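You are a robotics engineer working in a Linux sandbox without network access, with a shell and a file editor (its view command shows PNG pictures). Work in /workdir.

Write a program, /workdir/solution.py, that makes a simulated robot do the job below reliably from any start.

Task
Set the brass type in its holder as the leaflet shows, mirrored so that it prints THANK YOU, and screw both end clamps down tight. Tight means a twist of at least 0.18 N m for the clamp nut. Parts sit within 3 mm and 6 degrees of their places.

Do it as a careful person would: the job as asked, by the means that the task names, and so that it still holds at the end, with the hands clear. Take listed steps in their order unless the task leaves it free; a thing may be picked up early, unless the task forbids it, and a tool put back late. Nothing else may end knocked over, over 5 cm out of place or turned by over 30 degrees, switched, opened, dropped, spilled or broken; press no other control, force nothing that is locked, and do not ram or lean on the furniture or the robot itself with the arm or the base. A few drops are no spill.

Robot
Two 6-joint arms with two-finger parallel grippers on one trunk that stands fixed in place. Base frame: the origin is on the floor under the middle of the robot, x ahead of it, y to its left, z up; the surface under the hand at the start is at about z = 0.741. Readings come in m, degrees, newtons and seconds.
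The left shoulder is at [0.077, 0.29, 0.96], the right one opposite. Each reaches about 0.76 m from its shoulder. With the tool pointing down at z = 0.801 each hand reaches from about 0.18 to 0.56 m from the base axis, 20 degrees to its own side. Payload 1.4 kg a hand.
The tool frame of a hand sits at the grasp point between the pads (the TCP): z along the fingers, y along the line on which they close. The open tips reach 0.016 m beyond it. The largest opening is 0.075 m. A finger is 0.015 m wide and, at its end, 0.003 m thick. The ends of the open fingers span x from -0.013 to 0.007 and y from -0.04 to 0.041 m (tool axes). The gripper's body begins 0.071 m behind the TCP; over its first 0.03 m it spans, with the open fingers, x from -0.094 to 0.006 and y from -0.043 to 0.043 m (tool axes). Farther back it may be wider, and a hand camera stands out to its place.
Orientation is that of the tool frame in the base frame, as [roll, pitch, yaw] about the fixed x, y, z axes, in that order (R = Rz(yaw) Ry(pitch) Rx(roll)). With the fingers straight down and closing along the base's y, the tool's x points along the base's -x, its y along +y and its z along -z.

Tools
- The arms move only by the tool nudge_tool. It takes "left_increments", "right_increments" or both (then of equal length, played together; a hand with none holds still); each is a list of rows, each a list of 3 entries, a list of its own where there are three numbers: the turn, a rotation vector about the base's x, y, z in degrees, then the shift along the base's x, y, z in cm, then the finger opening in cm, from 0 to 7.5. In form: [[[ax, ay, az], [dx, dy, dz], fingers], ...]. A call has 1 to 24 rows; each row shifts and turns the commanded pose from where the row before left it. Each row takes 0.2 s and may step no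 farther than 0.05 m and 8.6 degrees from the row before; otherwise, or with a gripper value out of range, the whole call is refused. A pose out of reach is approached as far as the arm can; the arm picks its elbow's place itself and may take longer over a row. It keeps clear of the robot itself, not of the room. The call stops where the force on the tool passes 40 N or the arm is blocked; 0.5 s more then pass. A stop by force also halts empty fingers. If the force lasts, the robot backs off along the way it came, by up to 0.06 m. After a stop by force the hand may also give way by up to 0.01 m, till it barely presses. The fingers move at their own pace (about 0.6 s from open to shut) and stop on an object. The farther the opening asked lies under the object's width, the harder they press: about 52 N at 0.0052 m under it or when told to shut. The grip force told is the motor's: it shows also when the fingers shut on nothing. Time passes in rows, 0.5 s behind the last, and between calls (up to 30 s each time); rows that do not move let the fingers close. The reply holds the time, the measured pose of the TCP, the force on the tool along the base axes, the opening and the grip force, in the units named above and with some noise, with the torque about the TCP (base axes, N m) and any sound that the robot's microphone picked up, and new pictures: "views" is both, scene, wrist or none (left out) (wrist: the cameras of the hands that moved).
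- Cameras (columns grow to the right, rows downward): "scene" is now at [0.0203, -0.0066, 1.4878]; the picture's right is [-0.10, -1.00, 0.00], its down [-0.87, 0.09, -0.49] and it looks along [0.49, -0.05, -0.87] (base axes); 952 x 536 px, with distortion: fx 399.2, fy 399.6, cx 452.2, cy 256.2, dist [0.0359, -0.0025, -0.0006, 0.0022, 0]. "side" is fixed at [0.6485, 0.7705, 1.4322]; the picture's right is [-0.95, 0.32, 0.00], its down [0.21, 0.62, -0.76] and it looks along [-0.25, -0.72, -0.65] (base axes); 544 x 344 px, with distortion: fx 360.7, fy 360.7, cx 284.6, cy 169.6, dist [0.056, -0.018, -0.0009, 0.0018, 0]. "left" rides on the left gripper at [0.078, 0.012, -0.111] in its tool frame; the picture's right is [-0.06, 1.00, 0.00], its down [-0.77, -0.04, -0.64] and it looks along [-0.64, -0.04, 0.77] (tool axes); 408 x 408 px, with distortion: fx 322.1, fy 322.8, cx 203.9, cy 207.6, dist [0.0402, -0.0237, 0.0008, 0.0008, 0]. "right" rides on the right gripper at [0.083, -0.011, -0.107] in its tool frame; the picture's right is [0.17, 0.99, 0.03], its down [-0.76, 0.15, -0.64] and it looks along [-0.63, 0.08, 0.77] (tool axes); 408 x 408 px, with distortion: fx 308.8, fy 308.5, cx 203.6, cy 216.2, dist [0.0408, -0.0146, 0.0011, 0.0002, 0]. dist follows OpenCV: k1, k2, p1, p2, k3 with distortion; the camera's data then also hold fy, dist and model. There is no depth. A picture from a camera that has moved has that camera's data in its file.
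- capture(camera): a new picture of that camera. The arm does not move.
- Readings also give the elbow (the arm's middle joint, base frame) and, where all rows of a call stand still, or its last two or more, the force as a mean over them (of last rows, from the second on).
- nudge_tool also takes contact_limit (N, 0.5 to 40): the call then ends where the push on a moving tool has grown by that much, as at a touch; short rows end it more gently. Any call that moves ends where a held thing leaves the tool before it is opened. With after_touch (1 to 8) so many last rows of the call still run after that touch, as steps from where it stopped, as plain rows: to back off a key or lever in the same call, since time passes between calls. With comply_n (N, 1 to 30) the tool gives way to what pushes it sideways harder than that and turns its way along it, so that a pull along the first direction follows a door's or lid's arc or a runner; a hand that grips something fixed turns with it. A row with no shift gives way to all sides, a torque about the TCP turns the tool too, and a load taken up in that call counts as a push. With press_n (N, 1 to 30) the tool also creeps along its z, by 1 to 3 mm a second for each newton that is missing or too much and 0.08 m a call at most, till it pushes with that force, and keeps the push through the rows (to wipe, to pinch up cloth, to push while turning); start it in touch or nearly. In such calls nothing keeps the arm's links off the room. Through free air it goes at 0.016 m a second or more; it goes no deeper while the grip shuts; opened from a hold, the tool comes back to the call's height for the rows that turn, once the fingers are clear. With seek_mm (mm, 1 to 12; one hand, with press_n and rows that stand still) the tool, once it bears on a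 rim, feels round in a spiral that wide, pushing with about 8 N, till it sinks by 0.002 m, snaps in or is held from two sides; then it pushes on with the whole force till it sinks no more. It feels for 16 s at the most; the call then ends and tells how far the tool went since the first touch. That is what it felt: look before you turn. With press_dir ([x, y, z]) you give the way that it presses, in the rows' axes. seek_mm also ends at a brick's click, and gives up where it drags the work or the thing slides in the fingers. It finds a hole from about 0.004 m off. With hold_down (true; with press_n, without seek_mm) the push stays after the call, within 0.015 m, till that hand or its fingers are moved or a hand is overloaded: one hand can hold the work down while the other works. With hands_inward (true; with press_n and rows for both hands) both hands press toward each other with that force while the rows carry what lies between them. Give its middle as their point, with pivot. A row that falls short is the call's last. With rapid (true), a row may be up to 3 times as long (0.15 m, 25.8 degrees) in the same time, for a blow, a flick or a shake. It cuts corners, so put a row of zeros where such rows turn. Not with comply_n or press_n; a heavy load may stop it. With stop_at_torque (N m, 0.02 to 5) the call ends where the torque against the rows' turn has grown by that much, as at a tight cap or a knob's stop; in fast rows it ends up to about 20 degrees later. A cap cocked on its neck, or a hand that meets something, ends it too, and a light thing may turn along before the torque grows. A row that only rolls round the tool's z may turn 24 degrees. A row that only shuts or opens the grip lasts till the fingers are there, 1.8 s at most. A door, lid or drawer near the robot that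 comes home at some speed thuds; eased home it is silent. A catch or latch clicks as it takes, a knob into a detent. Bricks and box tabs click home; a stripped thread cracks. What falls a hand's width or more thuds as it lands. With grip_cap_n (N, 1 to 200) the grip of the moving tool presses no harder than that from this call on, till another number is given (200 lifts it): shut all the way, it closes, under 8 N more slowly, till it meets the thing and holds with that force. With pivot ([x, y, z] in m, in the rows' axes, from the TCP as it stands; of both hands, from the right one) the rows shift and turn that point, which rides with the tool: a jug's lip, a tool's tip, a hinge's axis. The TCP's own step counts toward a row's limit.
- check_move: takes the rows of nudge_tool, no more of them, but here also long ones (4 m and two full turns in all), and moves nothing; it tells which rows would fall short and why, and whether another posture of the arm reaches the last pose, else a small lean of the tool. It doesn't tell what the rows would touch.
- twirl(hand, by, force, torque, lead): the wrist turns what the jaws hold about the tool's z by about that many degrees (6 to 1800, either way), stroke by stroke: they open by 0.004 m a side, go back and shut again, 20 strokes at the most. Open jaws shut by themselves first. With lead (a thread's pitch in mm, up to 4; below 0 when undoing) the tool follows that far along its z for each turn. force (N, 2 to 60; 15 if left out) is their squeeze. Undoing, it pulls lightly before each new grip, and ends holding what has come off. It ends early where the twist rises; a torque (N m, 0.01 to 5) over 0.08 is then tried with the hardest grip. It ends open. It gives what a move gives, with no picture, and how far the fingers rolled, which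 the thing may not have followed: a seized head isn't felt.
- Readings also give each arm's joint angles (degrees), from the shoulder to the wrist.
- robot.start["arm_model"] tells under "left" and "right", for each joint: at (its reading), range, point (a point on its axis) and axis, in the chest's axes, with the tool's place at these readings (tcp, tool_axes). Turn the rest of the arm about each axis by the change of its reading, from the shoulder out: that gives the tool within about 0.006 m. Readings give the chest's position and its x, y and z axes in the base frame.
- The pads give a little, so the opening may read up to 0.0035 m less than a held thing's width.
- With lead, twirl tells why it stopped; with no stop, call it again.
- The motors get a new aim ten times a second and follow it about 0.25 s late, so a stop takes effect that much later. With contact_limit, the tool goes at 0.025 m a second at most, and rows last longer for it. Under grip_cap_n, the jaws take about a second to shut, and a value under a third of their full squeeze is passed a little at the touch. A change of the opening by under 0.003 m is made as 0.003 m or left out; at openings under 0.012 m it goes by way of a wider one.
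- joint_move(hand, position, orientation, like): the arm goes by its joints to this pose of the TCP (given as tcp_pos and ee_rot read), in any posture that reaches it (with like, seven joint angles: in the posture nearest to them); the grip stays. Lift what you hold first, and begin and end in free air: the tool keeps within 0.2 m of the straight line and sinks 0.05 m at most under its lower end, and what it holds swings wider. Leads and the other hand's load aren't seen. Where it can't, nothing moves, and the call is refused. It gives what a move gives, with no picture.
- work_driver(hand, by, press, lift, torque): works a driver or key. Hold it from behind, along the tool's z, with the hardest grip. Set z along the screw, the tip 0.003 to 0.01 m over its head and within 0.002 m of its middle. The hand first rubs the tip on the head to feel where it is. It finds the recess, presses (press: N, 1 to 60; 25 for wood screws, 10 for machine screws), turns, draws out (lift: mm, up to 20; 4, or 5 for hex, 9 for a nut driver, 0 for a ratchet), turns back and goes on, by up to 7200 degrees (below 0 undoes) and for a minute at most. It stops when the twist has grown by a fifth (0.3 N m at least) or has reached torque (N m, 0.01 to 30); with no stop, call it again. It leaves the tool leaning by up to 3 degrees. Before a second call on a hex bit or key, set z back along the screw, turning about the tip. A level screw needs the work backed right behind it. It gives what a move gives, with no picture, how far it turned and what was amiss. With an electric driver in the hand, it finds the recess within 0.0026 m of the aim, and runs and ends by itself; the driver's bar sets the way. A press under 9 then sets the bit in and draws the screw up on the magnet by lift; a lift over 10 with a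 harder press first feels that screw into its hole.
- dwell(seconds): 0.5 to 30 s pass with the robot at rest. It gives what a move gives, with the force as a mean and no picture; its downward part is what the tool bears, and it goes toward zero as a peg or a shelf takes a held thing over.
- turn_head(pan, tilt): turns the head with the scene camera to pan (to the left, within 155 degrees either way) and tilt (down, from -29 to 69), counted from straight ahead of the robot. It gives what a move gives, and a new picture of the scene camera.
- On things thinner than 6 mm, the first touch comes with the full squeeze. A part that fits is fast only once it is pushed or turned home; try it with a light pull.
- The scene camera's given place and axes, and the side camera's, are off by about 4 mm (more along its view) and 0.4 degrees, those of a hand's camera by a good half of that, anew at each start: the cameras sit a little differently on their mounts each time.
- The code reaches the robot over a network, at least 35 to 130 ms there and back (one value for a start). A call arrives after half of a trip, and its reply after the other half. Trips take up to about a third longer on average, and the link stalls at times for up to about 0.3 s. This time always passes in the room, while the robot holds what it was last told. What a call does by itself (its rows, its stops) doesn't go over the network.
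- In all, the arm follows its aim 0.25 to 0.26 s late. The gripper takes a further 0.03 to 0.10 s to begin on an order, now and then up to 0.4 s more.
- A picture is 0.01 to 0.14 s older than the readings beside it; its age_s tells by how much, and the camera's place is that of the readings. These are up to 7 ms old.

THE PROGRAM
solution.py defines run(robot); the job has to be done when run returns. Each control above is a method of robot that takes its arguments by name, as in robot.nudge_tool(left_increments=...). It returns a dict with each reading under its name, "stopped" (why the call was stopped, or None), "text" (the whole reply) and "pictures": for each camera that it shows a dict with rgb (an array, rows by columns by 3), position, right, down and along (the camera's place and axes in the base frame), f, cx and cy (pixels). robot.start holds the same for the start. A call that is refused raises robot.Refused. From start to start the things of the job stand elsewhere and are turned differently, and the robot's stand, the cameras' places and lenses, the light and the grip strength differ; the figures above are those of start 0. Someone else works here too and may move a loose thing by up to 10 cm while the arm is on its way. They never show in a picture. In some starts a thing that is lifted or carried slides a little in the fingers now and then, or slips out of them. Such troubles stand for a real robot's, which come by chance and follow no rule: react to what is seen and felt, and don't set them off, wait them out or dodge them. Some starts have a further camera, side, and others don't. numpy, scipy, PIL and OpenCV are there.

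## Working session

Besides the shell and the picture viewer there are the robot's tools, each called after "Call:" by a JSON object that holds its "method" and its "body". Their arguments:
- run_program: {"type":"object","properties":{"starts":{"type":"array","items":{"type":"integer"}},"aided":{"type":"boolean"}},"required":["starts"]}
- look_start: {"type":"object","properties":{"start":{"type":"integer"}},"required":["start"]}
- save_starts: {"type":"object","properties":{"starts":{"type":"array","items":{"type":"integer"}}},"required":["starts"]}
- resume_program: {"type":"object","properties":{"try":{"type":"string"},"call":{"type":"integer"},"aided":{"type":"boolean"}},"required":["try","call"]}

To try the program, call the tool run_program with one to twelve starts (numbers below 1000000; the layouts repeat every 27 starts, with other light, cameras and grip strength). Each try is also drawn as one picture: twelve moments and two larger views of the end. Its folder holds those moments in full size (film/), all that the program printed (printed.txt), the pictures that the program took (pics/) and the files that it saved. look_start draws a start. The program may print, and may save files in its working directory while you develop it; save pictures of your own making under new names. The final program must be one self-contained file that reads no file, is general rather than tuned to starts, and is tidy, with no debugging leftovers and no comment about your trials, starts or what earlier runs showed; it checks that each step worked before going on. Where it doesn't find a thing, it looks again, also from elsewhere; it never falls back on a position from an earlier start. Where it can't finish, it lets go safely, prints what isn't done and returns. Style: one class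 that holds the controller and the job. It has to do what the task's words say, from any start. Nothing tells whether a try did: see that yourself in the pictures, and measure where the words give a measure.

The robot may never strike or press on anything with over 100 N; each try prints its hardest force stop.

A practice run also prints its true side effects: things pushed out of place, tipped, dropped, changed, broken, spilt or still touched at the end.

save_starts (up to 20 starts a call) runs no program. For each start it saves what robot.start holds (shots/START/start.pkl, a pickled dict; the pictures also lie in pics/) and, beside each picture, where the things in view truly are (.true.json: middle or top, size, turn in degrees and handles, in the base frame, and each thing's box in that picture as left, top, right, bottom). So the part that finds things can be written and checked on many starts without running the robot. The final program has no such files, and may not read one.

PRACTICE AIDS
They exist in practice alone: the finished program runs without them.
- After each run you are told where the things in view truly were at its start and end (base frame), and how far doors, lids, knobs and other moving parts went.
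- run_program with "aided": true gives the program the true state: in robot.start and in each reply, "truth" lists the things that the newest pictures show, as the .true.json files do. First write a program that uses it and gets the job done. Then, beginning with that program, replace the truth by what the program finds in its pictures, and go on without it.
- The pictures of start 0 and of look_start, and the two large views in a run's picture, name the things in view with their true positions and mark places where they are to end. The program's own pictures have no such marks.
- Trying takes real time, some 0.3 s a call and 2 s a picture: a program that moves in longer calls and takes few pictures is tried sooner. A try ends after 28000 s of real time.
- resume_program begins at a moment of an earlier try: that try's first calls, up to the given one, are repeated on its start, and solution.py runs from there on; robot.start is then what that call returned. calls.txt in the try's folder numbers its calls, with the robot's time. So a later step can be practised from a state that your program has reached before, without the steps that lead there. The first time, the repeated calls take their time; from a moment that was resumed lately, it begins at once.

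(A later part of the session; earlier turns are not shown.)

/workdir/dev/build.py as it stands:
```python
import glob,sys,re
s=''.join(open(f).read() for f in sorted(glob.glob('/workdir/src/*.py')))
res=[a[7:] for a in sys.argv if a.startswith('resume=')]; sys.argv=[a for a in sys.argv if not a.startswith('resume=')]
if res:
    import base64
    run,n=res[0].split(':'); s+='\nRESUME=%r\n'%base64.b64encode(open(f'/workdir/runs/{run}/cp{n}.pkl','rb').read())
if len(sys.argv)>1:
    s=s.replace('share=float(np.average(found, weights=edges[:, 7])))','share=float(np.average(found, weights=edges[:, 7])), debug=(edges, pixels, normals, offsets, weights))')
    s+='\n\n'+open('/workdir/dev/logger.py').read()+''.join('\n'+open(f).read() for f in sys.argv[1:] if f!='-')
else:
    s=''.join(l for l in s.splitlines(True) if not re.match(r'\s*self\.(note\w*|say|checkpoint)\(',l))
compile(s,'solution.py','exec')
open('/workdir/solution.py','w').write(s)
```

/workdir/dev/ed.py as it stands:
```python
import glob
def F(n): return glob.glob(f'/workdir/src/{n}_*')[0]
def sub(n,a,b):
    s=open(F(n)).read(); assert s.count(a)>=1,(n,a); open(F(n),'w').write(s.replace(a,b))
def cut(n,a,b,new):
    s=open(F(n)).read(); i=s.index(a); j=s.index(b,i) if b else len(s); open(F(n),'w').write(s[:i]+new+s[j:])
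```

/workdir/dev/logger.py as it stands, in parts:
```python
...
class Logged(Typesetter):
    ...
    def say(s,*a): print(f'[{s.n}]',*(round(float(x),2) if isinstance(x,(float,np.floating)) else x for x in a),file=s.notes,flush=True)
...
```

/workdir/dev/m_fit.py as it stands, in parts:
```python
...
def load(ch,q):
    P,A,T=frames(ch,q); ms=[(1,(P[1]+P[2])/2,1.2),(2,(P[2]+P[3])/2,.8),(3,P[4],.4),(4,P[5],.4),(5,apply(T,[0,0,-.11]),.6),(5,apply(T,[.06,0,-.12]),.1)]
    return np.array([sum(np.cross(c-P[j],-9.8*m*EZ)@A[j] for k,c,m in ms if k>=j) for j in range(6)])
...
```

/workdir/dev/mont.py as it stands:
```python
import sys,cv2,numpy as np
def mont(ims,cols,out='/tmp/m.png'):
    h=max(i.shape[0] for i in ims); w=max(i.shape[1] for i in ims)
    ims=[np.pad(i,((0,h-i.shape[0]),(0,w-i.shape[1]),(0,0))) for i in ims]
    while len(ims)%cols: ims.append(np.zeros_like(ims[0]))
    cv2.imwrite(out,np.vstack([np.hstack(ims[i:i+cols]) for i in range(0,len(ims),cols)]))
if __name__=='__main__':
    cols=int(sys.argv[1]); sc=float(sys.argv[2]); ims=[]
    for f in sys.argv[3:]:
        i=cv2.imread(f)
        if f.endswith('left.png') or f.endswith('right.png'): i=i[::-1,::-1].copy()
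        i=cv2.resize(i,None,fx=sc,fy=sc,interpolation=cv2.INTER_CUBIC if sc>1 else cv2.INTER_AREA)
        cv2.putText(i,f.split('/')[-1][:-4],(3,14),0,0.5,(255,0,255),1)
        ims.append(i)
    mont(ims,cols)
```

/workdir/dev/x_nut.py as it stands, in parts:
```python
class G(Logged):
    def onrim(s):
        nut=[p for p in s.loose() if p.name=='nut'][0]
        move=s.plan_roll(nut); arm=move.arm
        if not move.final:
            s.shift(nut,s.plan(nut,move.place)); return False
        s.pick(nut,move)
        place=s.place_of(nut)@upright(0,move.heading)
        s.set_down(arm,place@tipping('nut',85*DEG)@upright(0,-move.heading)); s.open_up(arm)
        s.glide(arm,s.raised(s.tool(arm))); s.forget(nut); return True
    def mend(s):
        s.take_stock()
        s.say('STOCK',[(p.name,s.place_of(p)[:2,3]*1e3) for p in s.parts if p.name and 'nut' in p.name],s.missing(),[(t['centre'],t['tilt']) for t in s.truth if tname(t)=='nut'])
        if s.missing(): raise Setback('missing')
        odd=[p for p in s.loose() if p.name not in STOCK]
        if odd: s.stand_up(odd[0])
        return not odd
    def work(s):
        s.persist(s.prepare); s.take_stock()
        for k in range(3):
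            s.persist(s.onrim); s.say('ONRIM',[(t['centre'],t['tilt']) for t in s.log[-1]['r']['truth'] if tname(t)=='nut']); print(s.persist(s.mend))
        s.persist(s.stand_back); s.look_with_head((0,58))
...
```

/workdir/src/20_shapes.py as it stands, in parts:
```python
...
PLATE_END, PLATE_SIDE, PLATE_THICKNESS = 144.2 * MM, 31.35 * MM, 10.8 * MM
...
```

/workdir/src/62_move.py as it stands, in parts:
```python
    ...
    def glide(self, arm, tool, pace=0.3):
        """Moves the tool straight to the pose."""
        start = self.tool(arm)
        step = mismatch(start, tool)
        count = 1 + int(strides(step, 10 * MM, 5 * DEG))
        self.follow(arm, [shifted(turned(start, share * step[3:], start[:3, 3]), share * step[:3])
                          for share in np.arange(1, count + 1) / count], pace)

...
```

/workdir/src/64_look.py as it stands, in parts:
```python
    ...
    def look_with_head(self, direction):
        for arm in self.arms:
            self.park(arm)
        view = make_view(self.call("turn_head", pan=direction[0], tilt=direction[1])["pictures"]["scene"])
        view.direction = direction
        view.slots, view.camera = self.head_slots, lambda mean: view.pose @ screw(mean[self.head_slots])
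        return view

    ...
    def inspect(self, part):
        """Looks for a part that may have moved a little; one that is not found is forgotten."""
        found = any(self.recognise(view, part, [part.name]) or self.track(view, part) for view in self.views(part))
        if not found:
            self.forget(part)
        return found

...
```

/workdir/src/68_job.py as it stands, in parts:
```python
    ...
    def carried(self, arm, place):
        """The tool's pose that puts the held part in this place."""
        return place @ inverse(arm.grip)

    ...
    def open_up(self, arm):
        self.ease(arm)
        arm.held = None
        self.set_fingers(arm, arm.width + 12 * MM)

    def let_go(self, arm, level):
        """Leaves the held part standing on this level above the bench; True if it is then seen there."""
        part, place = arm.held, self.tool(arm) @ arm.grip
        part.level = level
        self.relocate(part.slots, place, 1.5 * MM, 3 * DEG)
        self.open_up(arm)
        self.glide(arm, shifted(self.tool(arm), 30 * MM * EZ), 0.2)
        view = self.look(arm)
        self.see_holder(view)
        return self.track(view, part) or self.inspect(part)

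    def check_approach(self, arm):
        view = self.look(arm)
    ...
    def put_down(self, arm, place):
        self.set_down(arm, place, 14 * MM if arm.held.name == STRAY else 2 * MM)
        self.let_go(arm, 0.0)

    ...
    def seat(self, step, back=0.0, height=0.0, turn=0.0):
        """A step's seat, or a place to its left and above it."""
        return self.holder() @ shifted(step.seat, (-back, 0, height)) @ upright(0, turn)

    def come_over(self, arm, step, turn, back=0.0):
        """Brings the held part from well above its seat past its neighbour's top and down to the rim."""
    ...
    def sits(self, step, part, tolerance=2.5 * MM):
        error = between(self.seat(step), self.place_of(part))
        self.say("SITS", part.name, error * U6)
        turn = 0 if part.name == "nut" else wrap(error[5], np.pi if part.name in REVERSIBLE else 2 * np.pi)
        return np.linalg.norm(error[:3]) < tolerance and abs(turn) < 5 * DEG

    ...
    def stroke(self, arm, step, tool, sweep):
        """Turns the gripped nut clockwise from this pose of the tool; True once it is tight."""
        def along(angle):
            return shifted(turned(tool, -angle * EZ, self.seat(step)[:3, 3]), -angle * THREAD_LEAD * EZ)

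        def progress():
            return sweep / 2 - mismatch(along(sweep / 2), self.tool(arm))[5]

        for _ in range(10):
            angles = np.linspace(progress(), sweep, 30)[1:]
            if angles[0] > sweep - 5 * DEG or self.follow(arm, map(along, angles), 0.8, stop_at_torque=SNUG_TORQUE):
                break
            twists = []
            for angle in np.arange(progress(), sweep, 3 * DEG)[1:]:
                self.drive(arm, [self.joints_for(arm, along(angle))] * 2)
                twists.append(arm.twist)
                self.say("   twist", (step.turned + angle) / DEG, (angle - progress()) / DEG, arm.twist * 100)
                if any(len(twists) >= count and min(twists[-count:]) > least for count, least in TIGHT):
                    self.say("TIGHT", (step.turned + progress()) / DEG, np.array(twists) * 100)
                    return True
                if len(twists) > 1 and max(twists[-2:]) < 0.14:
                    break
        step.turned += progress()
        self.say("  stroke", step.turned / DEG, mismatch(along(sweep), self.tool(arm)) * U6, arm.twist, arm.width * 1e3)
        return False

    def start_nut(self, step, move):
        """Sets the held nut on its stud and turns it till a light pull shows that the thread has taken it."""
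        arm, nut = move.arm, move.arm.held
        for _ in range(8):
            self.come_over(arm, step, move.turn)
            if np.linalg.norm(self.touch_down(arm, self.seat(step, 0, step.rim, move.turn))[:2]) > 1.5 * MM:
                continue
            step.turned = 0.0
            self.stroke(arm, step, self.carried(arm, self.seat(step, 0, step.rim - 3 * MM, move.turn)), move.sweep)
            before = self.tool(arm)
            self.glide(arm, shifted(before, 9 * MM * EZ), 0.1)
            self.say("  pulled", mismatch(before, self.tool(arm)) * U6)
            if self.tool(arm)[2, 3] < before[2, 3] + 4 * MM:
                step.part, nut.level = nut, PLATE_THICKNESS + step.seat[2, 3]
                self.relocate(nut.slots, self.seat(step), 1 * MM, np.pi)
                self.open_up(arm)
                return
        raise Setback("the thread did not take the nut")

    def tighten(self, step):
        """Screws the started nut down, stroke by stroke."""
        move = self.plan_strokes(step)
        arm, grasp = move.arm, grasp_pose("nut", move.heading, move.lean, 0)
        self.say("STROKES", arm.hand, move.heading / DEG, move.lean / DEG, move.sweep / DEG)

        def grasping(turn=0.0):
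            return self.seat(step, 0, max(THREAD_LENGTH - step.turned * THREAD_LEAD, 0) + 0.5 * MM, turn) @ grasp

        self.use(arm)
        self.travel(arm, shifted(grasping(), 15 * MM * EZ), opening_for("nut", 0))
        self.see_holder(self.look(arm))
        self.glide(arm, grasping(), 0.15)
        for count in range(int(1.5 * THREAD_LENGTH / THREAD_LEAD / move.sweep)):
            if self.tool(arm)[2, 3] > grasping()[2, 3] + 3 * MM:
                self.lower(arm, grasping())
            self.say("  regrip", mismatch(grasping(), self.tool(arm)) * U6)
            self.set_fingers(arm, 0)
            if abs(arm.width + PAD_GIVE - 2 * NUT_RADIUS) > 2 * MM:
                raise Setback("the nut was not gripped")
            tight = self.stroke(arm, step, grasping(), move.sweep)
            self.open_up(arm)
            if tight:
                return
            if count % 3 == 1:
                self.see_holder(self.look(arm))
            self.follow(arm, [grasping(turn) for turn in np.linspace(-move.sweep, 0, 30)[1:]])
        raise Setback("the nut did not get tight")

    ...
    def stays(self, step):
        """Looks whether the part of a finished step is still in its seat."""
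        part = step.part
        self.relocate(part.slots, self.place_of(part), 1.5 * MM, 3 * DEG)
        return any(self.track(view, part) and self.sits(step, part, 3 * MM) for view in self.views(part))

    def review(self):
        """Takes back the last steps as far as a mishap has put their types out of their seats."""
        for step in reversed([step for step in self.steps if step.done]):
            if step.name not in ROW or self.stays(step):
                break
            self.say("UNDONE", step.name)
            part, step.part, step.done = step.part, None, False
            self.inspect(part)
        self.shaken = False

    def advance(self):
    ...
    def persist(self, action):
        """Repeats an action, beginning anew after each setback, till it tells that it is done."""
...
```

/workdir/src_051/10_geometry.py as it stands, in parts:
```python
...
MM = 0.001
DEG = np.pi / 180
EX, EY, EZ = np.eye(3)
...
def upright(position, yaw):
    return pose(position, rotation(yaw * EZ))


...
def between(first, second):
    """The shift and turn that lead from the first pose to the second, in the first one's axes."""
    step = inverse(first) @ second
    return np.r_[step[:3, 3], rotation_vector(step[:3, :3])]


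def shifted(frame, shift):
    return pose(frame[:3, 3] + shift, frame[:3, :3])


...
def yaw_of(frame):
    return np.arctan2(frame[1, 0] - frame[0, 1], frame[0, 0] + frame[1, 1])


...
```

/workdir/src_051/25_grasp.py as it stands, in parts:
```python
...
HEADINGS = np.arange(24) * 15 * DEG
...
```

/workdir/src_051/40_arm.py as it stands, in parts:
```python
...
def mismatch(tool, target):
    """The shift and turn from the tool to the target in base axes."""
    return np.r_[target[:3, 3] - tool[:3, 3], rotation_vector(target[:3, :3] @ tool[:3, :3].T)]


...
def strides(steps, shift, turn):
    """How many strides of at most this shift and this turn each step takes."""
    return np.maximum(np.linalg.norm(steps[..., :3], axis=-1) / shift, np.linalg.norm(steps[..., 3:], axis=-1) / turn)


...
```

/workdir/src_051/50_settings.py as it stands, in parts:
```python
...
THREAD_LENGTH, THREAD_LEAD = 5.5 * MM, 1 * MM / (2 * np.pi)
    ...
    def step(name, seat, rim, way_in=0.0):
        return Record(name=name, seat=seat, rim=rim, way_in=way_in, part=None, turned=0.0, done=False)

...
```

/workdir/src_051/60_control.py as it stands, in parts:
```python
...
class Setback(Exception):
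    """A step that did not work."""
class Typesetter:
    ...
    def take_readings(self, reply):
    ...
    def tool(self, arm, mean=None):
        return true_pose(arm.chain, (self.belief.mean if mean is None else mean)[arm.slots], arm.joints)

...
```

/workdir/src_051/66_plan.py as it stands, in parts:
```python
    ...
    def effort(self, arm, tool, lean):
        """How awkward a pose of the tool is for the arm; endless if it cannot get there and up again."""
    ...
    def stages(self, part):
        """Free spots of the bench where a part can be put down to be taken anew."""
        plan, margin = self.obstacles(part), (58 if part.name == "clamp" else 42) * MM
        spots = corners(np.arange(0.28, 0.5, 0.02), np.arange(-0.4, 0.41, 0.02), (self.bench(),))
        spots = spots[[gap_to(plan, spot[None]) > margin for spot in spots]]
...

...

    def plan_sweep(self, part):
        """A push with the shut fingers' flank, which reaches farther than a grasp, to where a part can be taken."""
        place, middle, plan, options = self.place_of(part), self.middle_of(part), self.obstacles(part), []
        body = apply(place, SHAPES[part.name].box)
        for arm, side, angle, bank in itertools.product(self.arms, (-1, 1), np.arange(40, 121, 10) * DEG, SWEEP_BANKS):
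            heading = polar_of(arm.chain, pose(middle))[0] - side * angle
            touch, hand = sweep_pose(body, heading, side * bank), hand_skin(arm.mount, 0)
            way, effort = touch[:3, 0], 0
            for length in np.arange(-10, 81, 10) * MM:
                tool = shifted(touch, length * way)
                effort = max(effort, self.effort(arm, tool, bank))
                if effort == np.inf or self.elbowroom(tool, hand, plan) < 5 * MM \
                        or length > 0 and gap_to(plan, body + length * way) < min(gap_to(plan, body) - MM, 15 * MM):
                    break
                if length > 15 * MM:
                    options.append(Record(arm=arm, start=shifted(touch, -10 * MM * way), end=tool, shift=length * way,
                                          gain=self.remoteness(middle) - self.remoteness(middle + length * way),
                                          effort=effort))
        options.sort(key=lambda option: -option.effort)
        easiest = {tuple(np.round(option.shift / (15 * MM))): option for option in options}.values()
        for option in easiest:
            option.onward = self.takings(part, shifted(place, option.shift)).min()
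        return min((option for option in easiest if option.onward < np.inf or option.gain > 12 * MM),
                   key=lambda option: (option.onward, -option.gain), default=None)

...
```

```bash
cd /workdir/runs && f=$(grep -l "TIGHT 1933" */notes.txt); echo $f; grep -B14 "TIGHT 1933" $f | cut -c1-110; grep " stroke \|pulled" $f | cut -c1-100 | head -30; python3 - <<'EOF'
import glob,re,numpy as np
v=[]
for f in glob.glob('/workdir/runs/0[45]*/notes.txt'):
    prev=None
    for l in open(f):
        a=l.split()
        if len(a)==5 and a[1]=='twist':
            cur=(float(a[2]),float(a[4]))
            if cur[0]<1950 and prev and abs(cur[0]-prev[0]-3)<0.1: v.append(min(cur[1],prev[1]))
            prev=cur
print(len(v),sorted(v)[-8:])
EOF
```

```text
047_start1021/notes.txt
[1058]     fit holder 0.98 70 [ 0.   0.4  0.4 -0.2 -0.3  0. ]
[1059]   regrip [-1.   1.1 -1.5  0.   0.2  0.1]
[1061] STOPPED stopped in row 5 (left hand): the torque grew by the amount asked; the commanded pose is now th
[1062]    twist 1568.79 1.29 10.0
[1063]    twist 1571.79 1.28 10.0
[1064] STOPPED stopped in row 5 (left hand): the torque grew by the amount asked; the commanded pose is now th
[1065]    twist 1584.49 1.28 8.0
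[1066]    twist 1587.49 1.03 9.0
[1068]   stroke 1750.98 [-0.2 -2.5 -2.  -0.4  0.2  0.5] 0.08 24.5
[1072]   regrip [-0.1 -3.5 -0.8 -0.5 -0.2 -0.1]
[1075] STOPPED stopped in row 11 (left hand): the torque grew by the amount asked; the commanded pose is now t
[1076]    twist 1931.02 2.25 17.0
[1077]    twist 1934.02 2.62 34.0
[1078]    twist 1937.02 3.11 38.0
[1078] TIGHT 1933.91 [17. 34. 38.]
[150]   stroke 179.19 [-0.8 -0.3  3.1 -0.7 -0.   0.8] 0.09 24.1
[151]   pulled [-0.5  0.4  1.1  0.2  0.  -0.4]
[162]   stroke 373.7 [-0.3 -0.2  0.  -0.5 -0.   0.5] 0.06 24.1
[175]   stroke 567.68 [-0.4  0.5  2.4 -0.6 -0.2  1. ] 0.03 24.8
[183]   stroke 761.61 [-0.4  1.3  2.9 -0.4  0.1  1.1] 0.05 24.1
[190]   stroke 955.89 [-0.5  0.6  1.1 -0.7 -0.2  0.7] 0.09 24.8
[197]   stroke 1149.95 [-0.4  0.2  0.4 -0.5  0.1  0.9] 0.07 24.1
[211]   stroke 1343.99 [-0.5  1.4  0.3 -0.6  0.   1. ] 0.06 24.5
[227]   stroke 1538.09 [-0.6  0.3  0.2 -0.3 -0.   0.9] 0.1 24.1
[244]   stroke 1732.46 [-0.5  0.7 -0.1 -0.4  0.1  0.6] 0.06 24.5
[255]   stroke 1926.92 [-0.7  1.1  0.5 -0.4  0.1  0.5] 0.1 24.5
[989]   stroke 194.56 [ 0.6 -0.9  2.1 -0.7  0.3  0.4] 0.04 24.5
[990]   pulled [-0.7  0.1  1.3 -0.1  0.1 -0.4]
[1001]   stroke 389.15 [-0.2 -1.8 -0.2 -0.9  0.1  0.4] 0.06 24.8
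[1008]   stroke 583.52 [ 1.   0.2  2.8 -0.2 -0.2  0.6] 0.1 24.1
[1016]   stroke 778.28 [ 0.9  1.2  2.3 -0.1 -0.6  0.2] 0.06 24.5
[1023]   stroke 972.89 [ 0.9  1.2  2.3  0.2 -0.5  0.4] 0.09 24.5
[1030]   stroke 1167.61 [ 0.7  0.2  3.  -0.  -0.5  0.3] 0.09 24.5
[1038]   stroke 1362.08 [ 1.8  3.6  3.4  0.8 -0.5  0.5] 0.1 24.1
[1045]   stroke 1556.52 [ 1.7  2.9  4.2  0.9 -0.4  0.6] 0.09 23.8
[1068]   stroke 1750.98 [-0.2 -2.5 -2.  -0.4  0.2  0.5] 0.08 24.5
206 [11.0, 11.0, 12.0, 12.0, 12.0, 14.0, 17.0, 34.0]
```

```bash
cd /workdir/dev && python3 - <<'EOF'
from ed import *
sub(68,'''        """Sets the held nut on its stud and turns it till a light pull shows that the thread has taken it."""
        arm, nut = move.arm, move.arm.held
        for _ in range(8):
            self.come_over(arm, step, move.turn)
''','''        """Sets the held nut on its stud and turns it till a light pull shows that the thread has taken it."""
        arm, nut, grip = move.arm, move.arm.held, move.arm.grip
        for _ in range(5):
            self.come_over(arm, step, move.turn)
            if np.linalg.norm(between(grip, arm.grip)[3:]) > 5 * DEG:
                raise Setback("the nut has tilted in the fingers")
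''')
sub(68,'''                step.part, nut.level = nut, PLATE_THICKNESS + step.seat[2, 3]
''','''                step.part, nut.level = nut, PLATE_THICKNESS + step.seat[2, 3] + thread_left(step)
''')
sub(68,"self.seat(step, 0, max(THREAD_LENGTH - step.turned * THREAD_LEAD, 0) + 0.5 * MM, turn) @ grasp","self.seat(step, 0, thread_left(step) + 0.5 * MM, turn) @ grasp")
sub(68,'''                raise Setback("the nut was not gripped")
            tight = self.stroke(arm, step, grasping(), move.sweep)
''','''                self.open_up(arm)
                if not self.stays(step):
                    self.take_back(step)
                raise Setback("the nut was not gripped on its stud")
            tight = self.stroke(arm, step, grasping(), move.sweep)
            step.part.level = PLATE_THICKNESS + step.seat[2, 3] + thread_left(step)
''')
sub(68,'''    def review(self):''','''    def take_back(self, step):
        """Counts a step as not begun and looks where its part has got to."""
        self.say("UNDONE", step.name)
        part, step.part, step.done = step.part, None, False
        self.inspect(part)

    def review(self):''')
sub(68,'''                break
            self.say("UNDONE", step.name)
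            part, step.part, step.done = step.part, None, False
            self.inspect(part)
''','''                break
            self.take_back(step)
''')
s=open(F(50)).read()+'''

def thread_left(step):
    """How far a step's nut has still to go down its stud."""
    return max(THREAD_LENGTH - step.turned * THREAD_LEAD, 0)
'''
open(F(50),'w').write(s)
EOF
grep -n "def free_hands" -A14 ../src/68_job.py
```

```text
279:    def free_hands(self):
280-        """Puts down what a hand still holds and opens its fingers."""
281-        for arm in self.arms:
282-            if arm.held and arm.width > 8 * MM:
283-                place, spots = self.tool(arm) @ arm.grip, self.stages(arm.held)
284-                if not spots:
285-                    raise Setback(f"there is no free spot for the {arm.held.name}")
286-                spot = min(spots, key=lambda spot: np.linalg.norm(spot - place[:3, 3]))
287-                self.put_down(arm, upright(spot, yaw_of(place)))
288-            elif arm.opening == 0:
289-                self.forget(arm.held)
290-                self.open_up(arm)
291-
292-    def shift(self, part, move):
293-        """Makes a planned move to another spot of the bench; False if there is none."""
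```

```bash
cd /workdir/dev && python3 - <<'EOF'
from ed import *
sub(68,"return np.linalg.norm(error[:3]) < tolerance","return np.linalg.norm(error[:2]) < tolerance")
sub(68,'''np.array(twists) * 100)
                    return True
''','''np.array(twists) * 100)
                    step.turned += progress()
                    return True
''')
sub(68,'''            if tight:
                return
''','''            if tight and thread_left(step) > 1.5 * MM:
                raise Setback("the nut binds before it is down")
            if tight:
                return
''')
open('x_one.py','w').write('''class G(Logged):
    def work(s):
        print(s.persist(s.advance)); s.persist(s.stand_back); s.look_with_head((0,58))
JOB=G
''')
EOF
cd .. && python3 dev/build.py dev/x_one.py resume=052_start1114:270 && sed -n 270,274p runs/052_start1114/calls.txt
```

```text
270 424.6 s nudge_tool
271 425.3 s nudge_tool
272 427.0 s nudge_tool
273 429.1 s nudge_tool
274 430.3 s nudge_tool
```

Call:
{"method": "resume_program", "body": {"try": "052_start1114", "call": 270, "aided": true}}

```text
start 1114: the program ran to its end; ended at 827 s after 183 calls; force stops 0; side effects: none; picture: runs/053_start1114/film.png
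truly, at the start (base frame, m): letter t type middle [0.604, 0.18, 0.747], turned -2.0 degrees; letter h type middle [0.484, 0.16, 0.747], turned 134.0 degrees; letter a type middle [0.406, -0.01, 0.747], turned -74.0 degrees; letter n type middle [0.699, -0.086, 0.747], turned -98.0 degrees; letter k type middle [0.572, 0.247, 0.747], turned 173.0 degrees; heart type middle [0.384, 0.271, 0.747], turned 106.0 degrees; letter y type middle [0.449, 0.097, 0.747], turned -43.0 degrees; letter o type middle [0.456, -0.032, 0.747], turned -147.0 degrees; letter u type middle [0.53, 0.33, 0.747], turned -145.0 degrees; end clamp middle [0.488, 0.046, 0.74], turned -43.0 degrees; end clamp middle [0.68, 0.005, 0.74], turned 58.0 degrees; clamp nut middle [0.518, -0.294, 0.741], turned -87.0 degrees; clamp nut middle [0.411, 0.38, 0.741], turned 12.0 degrees
truly, at the end (base frame, m): letter t type middle [0.604, 0.18, 0.747], turned -2.0 degrees; letter h type middle [0.484, 0.16, 0.747], turned 134.0 degrees; letter a type middle [0.406, -0.01, 0.747], turned -74.0 degrees; letter n type middle [0.325, 0.001, 0.747], turned 45.0 degrees; letter k type middle [0.572, 0.247, 0.747], turned 173.0 degrees; heart type middle [0.384, 0.271, 0.747], turned 106.0 degrees; letter y type middle [0.449, 0.097, 0.747], turned -43.0 degrees; letter o type middle [0.456, -0.032, 0.747], turned -147.0 degrees; letter u type middle [0.53, 0.33, 0.747], turned -145.0 degrees; end clamp middle [0.488, 0.046, 0.74], turned -43.0 degrees; end clamp middle [0.563, -0.032, 0.752], turned -87.0 degrees; clamp nut middle [0.563, -0.044, 0.764], turned 168.0 degrees; clamp nut middle [0.411, 0.38, 0.741], turned 12.0 degrees
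Setback: the nut was not gripped on its stud
True
calls 453 pics 21 t 827 real 396 cpu 5
```

```bash
cd /workdir/runs && d=$(ls -d 053* | tail -1); grep "MOVE\|SETBACK\|UNDONE\|pulled\|touched\|TIGHT\|SLID\| stroke " $d/notes.txt | cut -c1-120
```

```text
[287] UNDONE nut
[295] SETBACK the nut was not gripped on its stud
[303] MOVE nut right 0.0 36.0 0.0 True 4.87
[334]   touched down [ 0.1  0.2 -0.6 -0.1  0.4 -0.3]
[336]   stroke 119.45 [-1.3  0.4  2.2 -0.2  0.3  0.5] 0.06 24.5
[337]   pulled [ 0.4  0.4  2.2  0.2 -0.2 -0.2]
[351]   stroke 253.65 [-0.5 -0.1 -0.8 -0.3  0.5  0.8] 0.06 24.5
[358]   stroke 387.97 [-0.9  0.   0.3 -0.1  0.4  0.7] 0.04 24.5
[365]   stroke 522.01 [-0.4 -0.2  0.9 -0.4 -0.   1. ] 0.07 24.8
[371]   stroke 656.43 [-1.3  0.7  0.7 -0.1  0.4  0.6] 0.07 24.1
[377]   stroke 790.29 [-1.3  0.4  0.6 -0.1  0.3  1.1] 0.01 24.8
[384]   stroke 924.72 [-2.   1.   0.5 -0.   0.5  0.6] 0.06 24.1
[390]   stroke 1058.68 [-1.5  0.6  2.1 -0.1  0.3  1. ] 0.02 24.5
[396]   stroke 1192.61 [-1.1  0.5  2.3 -0.   0.2  1.1] 0.07 24.1
[405]   stroke 1326.83 [-1.2  0.7  0.  -0.1  0.5  0.8] 0.03 24.8
[411]   stroke 1461.15 [-1.5  0.9  2.5 -0.2  0.3  0.7] 0.1 24.1
[417]   stroke 1594.9 [-1.3  0.7  1.8 -0.1  0.4  1.2] 0.08 24.8
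[424]   stroke 1729.0 [-1.6  0.6  2.6 -0.   0.3  0.9] 0.05 24.1
[434]   stroke 1862.84 [-1.3  0.5 -3.2  0.1  0.3  1.2] 0.06 24.8
[446] TIGHT 1987.23 [29. 37. 49.]
```

```bash
cd /workdir && grep "CHECKPOINT advance O" runs/052_start1104/notes.txt; cat > dev/x_card.py <<'EOF'
class G(Logged):
    def work(s):
        s.take_readings(s.robot.start)
        for a in s.arms: a.command,a.adrift,a.parked,a.opening=a.joints,True,False,a.width
        s.parts=[p for p in s.parts if p.name!='O']; s.shaken=True
        print(s.persist(s.advance)); s.persist(s.stand_back); s.look_with_head((0,58))
JOB=G
EOF
N=$(grep "CHECKPOINT advance O" runs/052_start1104/notes.txt | head -1 | tr -d '[' | cut -d']' -f1); python3 dev/build.py dev/x_card.py resume=052_start1104:$N
```

```text
[602] CHECKPOINT advance O
```

Call:
{"method": "resume_program", "body": {"try": "051_start1104", "call": 682, "aided": true}}

```text
start 1104: the program ran to its end; ended at 1217 s after 188 calls; force stops 0; side effects: none; picture: runs/054_start1104/film.png
truly, at the start (base frame, m): letter t type middle [0.311, -0.17, 0.752], turned 137.0 degrees; letter h type middle [0.378, 0.131, 0.752], turned 152.0 degrees; letter a type middle [0.577, -0.178, 0.752], turned 161.0 degrees; letter n type middle [0.549, -0.027, 0.752], turned 54.0 degrees; letter k type middle [0.396, -0.055, 0.752], turned -154.0 degrees; heart type middle [0.554, 0.115, 0.752], turned -172.0 degrees; letter y type middle [0.559, 0.188, 0.752], turned -57.0 degrees; letter o type middle [0.615, 0.069, 0.752], turned 130.0 degrees; letter u type middle [0.337, -0.018, 0.752], turned -1.0 degrees; end clamp middle [0.435, -0.194, 0.745], turned 117.0 degrees; end clamp middle [0.501, -0.351, 0.745], turned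 18.0 degrees; clamp nut middle [0.453, 0.27, 0.746], turned 10.0 degrees; clamp nut middle [0.539, 0.056, 0.746], turned 70.0 degrees
truly, at the end (base frame, m): letter t type middle [0.457, -0.013, 0.764], turned -97.0 degrees; letter h type middle [0.459, 0.004, 0.764], turned 83.0 degrees; letter a type middle [0.461, 0.021, 0.764], turned -97.0 degrees; letter n type middle [0.463, 0.039, 0.764], turned 83.0 degrees; letter k type middle [0.465, 0.057, 0.764], turned -97.0 degrees; heart type middle [0.467, 0.076, 0.764], turned -96.0 degrees; letter y type middle [0.47, 0.096, 0.764], turned -97.0 degrees; letter o type middle [0.472, 0.114, 0.764], turned -97.0 degrees; letter u type middle [0.337, -0.018, 0.752], turned -1.0 degrees; end clamp middle [0.454, -0.046, 0.757], turned -97.0 degrees; end clamp middle [0.501, -0.351, 0.745], turned 18.0 degrees; clamp nut middle [0.453, 0.27, 0.746], turned 10.0 degrees; clamp nut middle [0.452, -0.058, 0.769], turned -102.0 degrees; glitter jar middle [0.622, -0.556, 0.768], turned -119.0 degrees
True
calls 790 pics 35 t 1217 real 251 cpu 12
```

```bash
cd /workdir/runs && d=$(ls -d 054* | tail -1); grep "MOVE\|SETBACK\|UNDONE\|RESCUE\|SWEEP\|  recognise\|SITS\|width" $d/notes.txt | cut -c1-200
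```

```text
[607]    recognise [642. 118.] [('O (toppled, 0)', 0.81, 0.88), ('O (toppled, 1)', 0.81, 0.86), ('O (toppled, 2)', 0.81, 0.94)]
[610]    recognise [649.4 118.5] [('O (toppled, 0)', 0.81, 0.89), ('O (toppled, 1)', 0.81, 0.89), ('O (toppled, 2)', 0.81, 0.92)]
[613]    recognise [649.7 118.4] [('O (toppled, 0)', 0.84, 0.73), ('O (toppled, 1)', 0.84, 0.73), ('O (toppled, 2)', 0.83, 0.84)]
[618] SITS Y [-1.4 -0.3  0.   0.   0.  -0.1]
[618] MOVE O (toppled, 2) left 285.0 36.0 0.0 False 6.9
[629]   width 22.9 21.0
[644] MOVE O (toppled, 2) right 0.0 15.0 0.0 True 0.14
[658]   width 20.3 21.0
[673] MOVE O (toppled, 2) right 0.0 47.0 -2.0 True 2.33
[688]   width 20.3 21.0
[706]    recognise [ 394.6 -213.1] [('O', 1.0, 0.92), ('O', 1.0, 0.74), ('O', 1.0, 0.72), ('O', 1.0, 0.69), ('O', 1.0, 0.8), ('O', 1.0, 0.81), ('O', 1.0, 0.82), ('O', 1.0, 0.74), ('O', 1.0, 0.72), ('O
[706] MOVE O right 0.0 15.0 0.0 False 3.11
[717]   width 20.1 21.0
[732] MOVE O left 0.0 15.0 2.0 True 0.7
[747]   width 20.1 21.0
[786] SITS O [   1.2    0.1    0.    -0.    -0.  -178.6]
```

```bash
cd /workdir/dev && python3 check.py 052 | cut -c1-220; cat check.py
```

```text
052_start1104 studs 239.5 nutyaw -10 8 cl(0.5,-0.5,-1) T(0.7,-0.1,-1) H(0.3,-0.0,-1) A(1.3,0.0,-1) N(1.5,-0.0,0) K(0.9,-0.0,-1) he(1.0,-0.2,-1) Y(-1.4,-0.7,0) O(-0.9,0.3,0) U(-0.5,0.2,0) cl(0.5,-0.3,0)
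052_start1112 studs 239.2 nutyaw 62 75 cl(0.3,-0.6,-1) T(-0.2,0.3,0) H(0.5,-0.3,0) A(0.5,-0.0,0) N(0.9,-0.7,0) K(-0.7,0.6,0) he(0.5,-0.1,0) Y(0.3,0.2,0) O(1.0,-0.5,0) U(1.4,0.8,0) cl(-0.7,0.5,0)
052_start1113 studs 239.0 nutyaw 24 82 cl(0.2,-0.2,-1) T(-0.2,0.2,-0) H(0.5,0.3,-0) A(0.5,0.3,-0) N(0.9,0.4,-0) K(1.4,0.5,-0) he(0.6,0.6,-0) Y(0.3,0.6,1) O(1.0,0.7,1) U(0.5,0.8,-0) cl(-0.8,-1.0,-0)
052_start1114 studs 494.1 nutyaw -17 78 cl(-19.3,-63.0,23) T(-58.9,93.2,64) H(-73.6,-24.3,20) A(67.1,-165.6,-8) N(42.0,-234.8,-69) K(-62.6,91.7,-121) he(-142.9,-69.6,172) Y(62.2,-82.2,23) O(201.3,-129.1,-81) U(-79.4,87.7
052_start1115 studs 239.1 nutyaw -106 164 cl(-0.7,-0.2,0) T(-0.2,-0.2,-1) H(-0.5,0.4,-1) A(-0.5,1.0,-1) N(-0.2,0.5,-1) K(0.3,1.1,-1) he(0.5,0.6,-1) Y(0.3,0.1,0) O(-2.0,0.6,-1) U(-1.6,1.1,-1) cl(1.3,-0.4,-1)
052_start1116 studs 239.3 nutyaw -92 55 cl(-0.7,0.6,-0) T(-0.4,0.2,-0) H(0.2,0.5,-0) A(0.3,-0.4,-0) N(0.5,-0.3,-0) K(0.9,-0.1,1) he(2.0,0.0,1) Y(1.6,-0.1,1) O(1.2,-0.1,1) U(-0.4,-0.2,-1) cl(0.3,0.5,-1)
052_start1117 studs 239.3 nutyaw 45 -133 cl(0.4,0.3,0) T(0.7,0.7,0) H(0.3,0.5,0) A(-0.7,0.5,0) N(0.5,0.3,0) K(0.9,0.1,0) he(-0.0,0.2,0) Y(-0.4,0.3,1) O(0.2,0.2,1) U(0.6,0.1,0) cl(0.4,0.3,0)
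052_start1118 studs 238.5 nutyaw 3 24 cl(-0.0,-0.2,0) T(0.4,0.0,0) H(0.1,0.2,0) A(1.0,-0.7,0) N(1.4,-0.5,0) K(1.8,-0.3,0) he(2.0,-0.1,0) Y(0.7,0.4,0) O(0.4,-0.4,0) U(-1.2,-0.0,0) cl(1.0,0.8,0)
052_start1119 studs 239.0 nutyaw 24 107 cl(0.1,0.9,0) T(-0.5,0.7,0) H(0.2,0.3,0) A(0.2,-0.4,0) N(-1.6,0.8,-1) K(-1.2,0.2,0) he(-1.1,0.4,0) Y(-1.4,0.6,0) O(-1.8,0.8,0) U(-1.4,0.2,0) cl(1.2,0.0,0)
052_start1120 studs 238.7 nutyaw -70 -167 cl(0.0,0.2,0) T(0.4,0.6,0) H(1.1,0.4,0) A(1.0,1.0,0) N(1.4,0.7,-1) K(-0.2,0.2,0) he(-0.1,0.8,0) Y(0.7,0.4,0) O(0.4,-0.1,0) U(0.7,0.6,1) cl(-1.0,0.3,1)
052_start1121 studs 239.2 nutyaw -56 104 cl(0.4,-0.6,-1) T(-0.2,0.1,-1) H(0.5,0.4,-1) A(0.5,-0.3,-1) N(0.9,-0.1,-1) K(1.3,0.2,-1) he(1.5,0.4,-1) Y(0.2,0.5,0) O(-0.1,0.7,-1) U(-0.7,0.9,0) cl(0.4,-0.4,0)
052_start1122 studs 239.5 nutyaw -163 37 cl(-0.5,-0.3,-1) T(-0.1,0.1,-1) H(0.6,0.2,-1) A(-0.5,-0.6,0) N(-0.1,-0.4,0) K(-0.7,-0.2,0) he(-0.5,0.1,-1) Y(0.2,-0.6,-1) O(-0.1,-0.4,-1) U(-0.7,-0.1,0) cl(0.5,-0.2,0)
from core import *
np.set_printoptions(precision=1,suppress=True,linewidth=200)
def report(T):
    nuts=[t for t in T if tname(t)=='nut']; d={tname(t):t for t in T}
    if len(nuts)<2 or 'T' not in d: return 'incomplete truth'
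    a,b=(np.array(t['centre'][:2]) for t in nuts)
    if np.linalg.norm(a-d['T']['centre'][:2])>np.linalg.norm(b-d['T']['centre'][:2]): a,b=b,a; nuts=nuts[::-1]
    H=upright([*(a+b)/2,0],np.arctan2(*(a-b)[::-1])); out=[f'studs {np.linalg.norm(a-b)*1e3:.1f} nutyaw',*[round(wrap(t['yaw']*DEG-yaw_of(H))/DEG) for t in nuts]]
    for s in leaflet():
        if s.name=='nut': continue
        e=min((between(H@s.seat,tpose(t,BEVEL)) for t in T if tname(t)==s.name),key=lambda e:abs(e[0]))
        out.append(f"{s.name[:2]}({e[0]*1e3:.1f},{e[1]*1e3:.1f},{wrap(e[5],np.pi if s.name in REVERSIBLE else 2*np.pi)/DEG:.0f})")
    return ' '.join(map(str,out))
if __name__=='__main__':
  for r in sorted(glob.glob('/workdir/runs/'+sys.argv[1]+'*')):
    L=pickle.load(open(r+'/log.pkl','rb'))
    print(r.split('/')[-1],report(L[-1]['r'].get('truth',[])))
```

```bash
cd /workdir/dev && cat > t_force.py <<'EOF'
from core import *
import re,os,collections
F=collections.defaultdict(list)
for d in sorted(glob.glob('/workdir/runs/0[45]*_start*')):
    if not os.path.exists(d+'/log.pkl'): continue
    L={e['n']:e for e in pickle.load(open(d+'/log.pkl','rb'))}
    for l in open(d+'/notes.txt'):
        a=l.split()
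        if len(a)>1 and a[1] in('pulled','stroke','twist','touched','regrip','width','swept','lower'):
            e=L[int(a[0][1:-1])]
            if 'hand' in e: F[a[1]].append(np.linalg.norm(e['r'][e['hand']+'_force']))
        if 'STOPPED' in l and 'torque' not in l and 'left the tool' not in l: print(d[-14:],l[:150].strip())
for k,v in F.items(): print(k,len(v),np.percentile(v,[50,90,99,100]).round(1))
EOF
python3 t_force.py
```

```text
ns/042_start39 [1060] STOPPED stopped in row 3 (left hand): the force on the tool passed its limit at 40 N (the readings are from after the stop); the commanded pose
lower 25125 [ 2.4  6.1  9.5 16.8]
width 1061 [ 2.5  4.6  7.8 13.9]
touched 1171 [ 5.3  8.  10.1 12.7]
swept 7 [ 6.6  9.5 10.2 10.3]
stroke 894 [ 5.8  9.7 15.  17.4]
pulled 90 [ 7.  10.  12.2 12.6]
regrip 898 [ 5.4  8.8 12.7 15.5]
twist 966 [ 3.8  7.3 11.4 15.9]
```

```bash
cd /workdir/dev && python3 - <<'EOF'
from ed import *
cut(68,"                place, spots = self.tool(arm) @ arm.grip, self.stages(arm.held)","            elif arm.opening == 0:","                self.put_down(arm, self.plan_rest(arm))\n")
sub(66,'''    def plan_sweep(self, part):''','''    def plan_rest(self, arm):
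        """The handiest free place to put down the held part."""
        held = self.tool(arm) @ arm.grip
        places = [upright(spot, yaw_of(held) + turn) for spot in self.stages(arm.held) for turn in HEADINGS]
        if not places:
            raise Setback(f"there is no free spot for the {arm.held.name}")
        return min(places, key=lambda place: self.effort(arm, self.carried(arm, place), 0)
                   + strides(mismatch(held, place), 0.2, 90 * DEG))

    def plan_sweep(self, part):''')
sub(68,"self.glide(arm, shifted(before, 9 * MM * EZ), 0.1)","self.glide(arm, shifted(before, 12 * MM * EZ), 0.1)")
sub(68,"before[2, 3] + 4 * MM:","before[2, 3] + 5.5 * MM:")
EOF
cat > x_rest.py <<'EOF'
class G(Logged):
    tried=set()
    def come_over(s,arm,step,turn,back=0.0):
        super().come_over(arm,step,turn,back)
        k=[i for i,x in enumerate(s.steps) if x is step][0]
        if k%5==int(s.log[0]['r']['left_force'][0]*10)%5 and k not in s.tried: s.tried.add(k); raise Setback('test %d'%k)
JOB=G
EOF
cd .. && python3 dev/build.py && python3 dev/lint.py && python3 dev/build.py dev/x_rest.py
```

```text
unused ['__init__']
default never overridden holder mean
attrs never read set()
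long [] debug []
```

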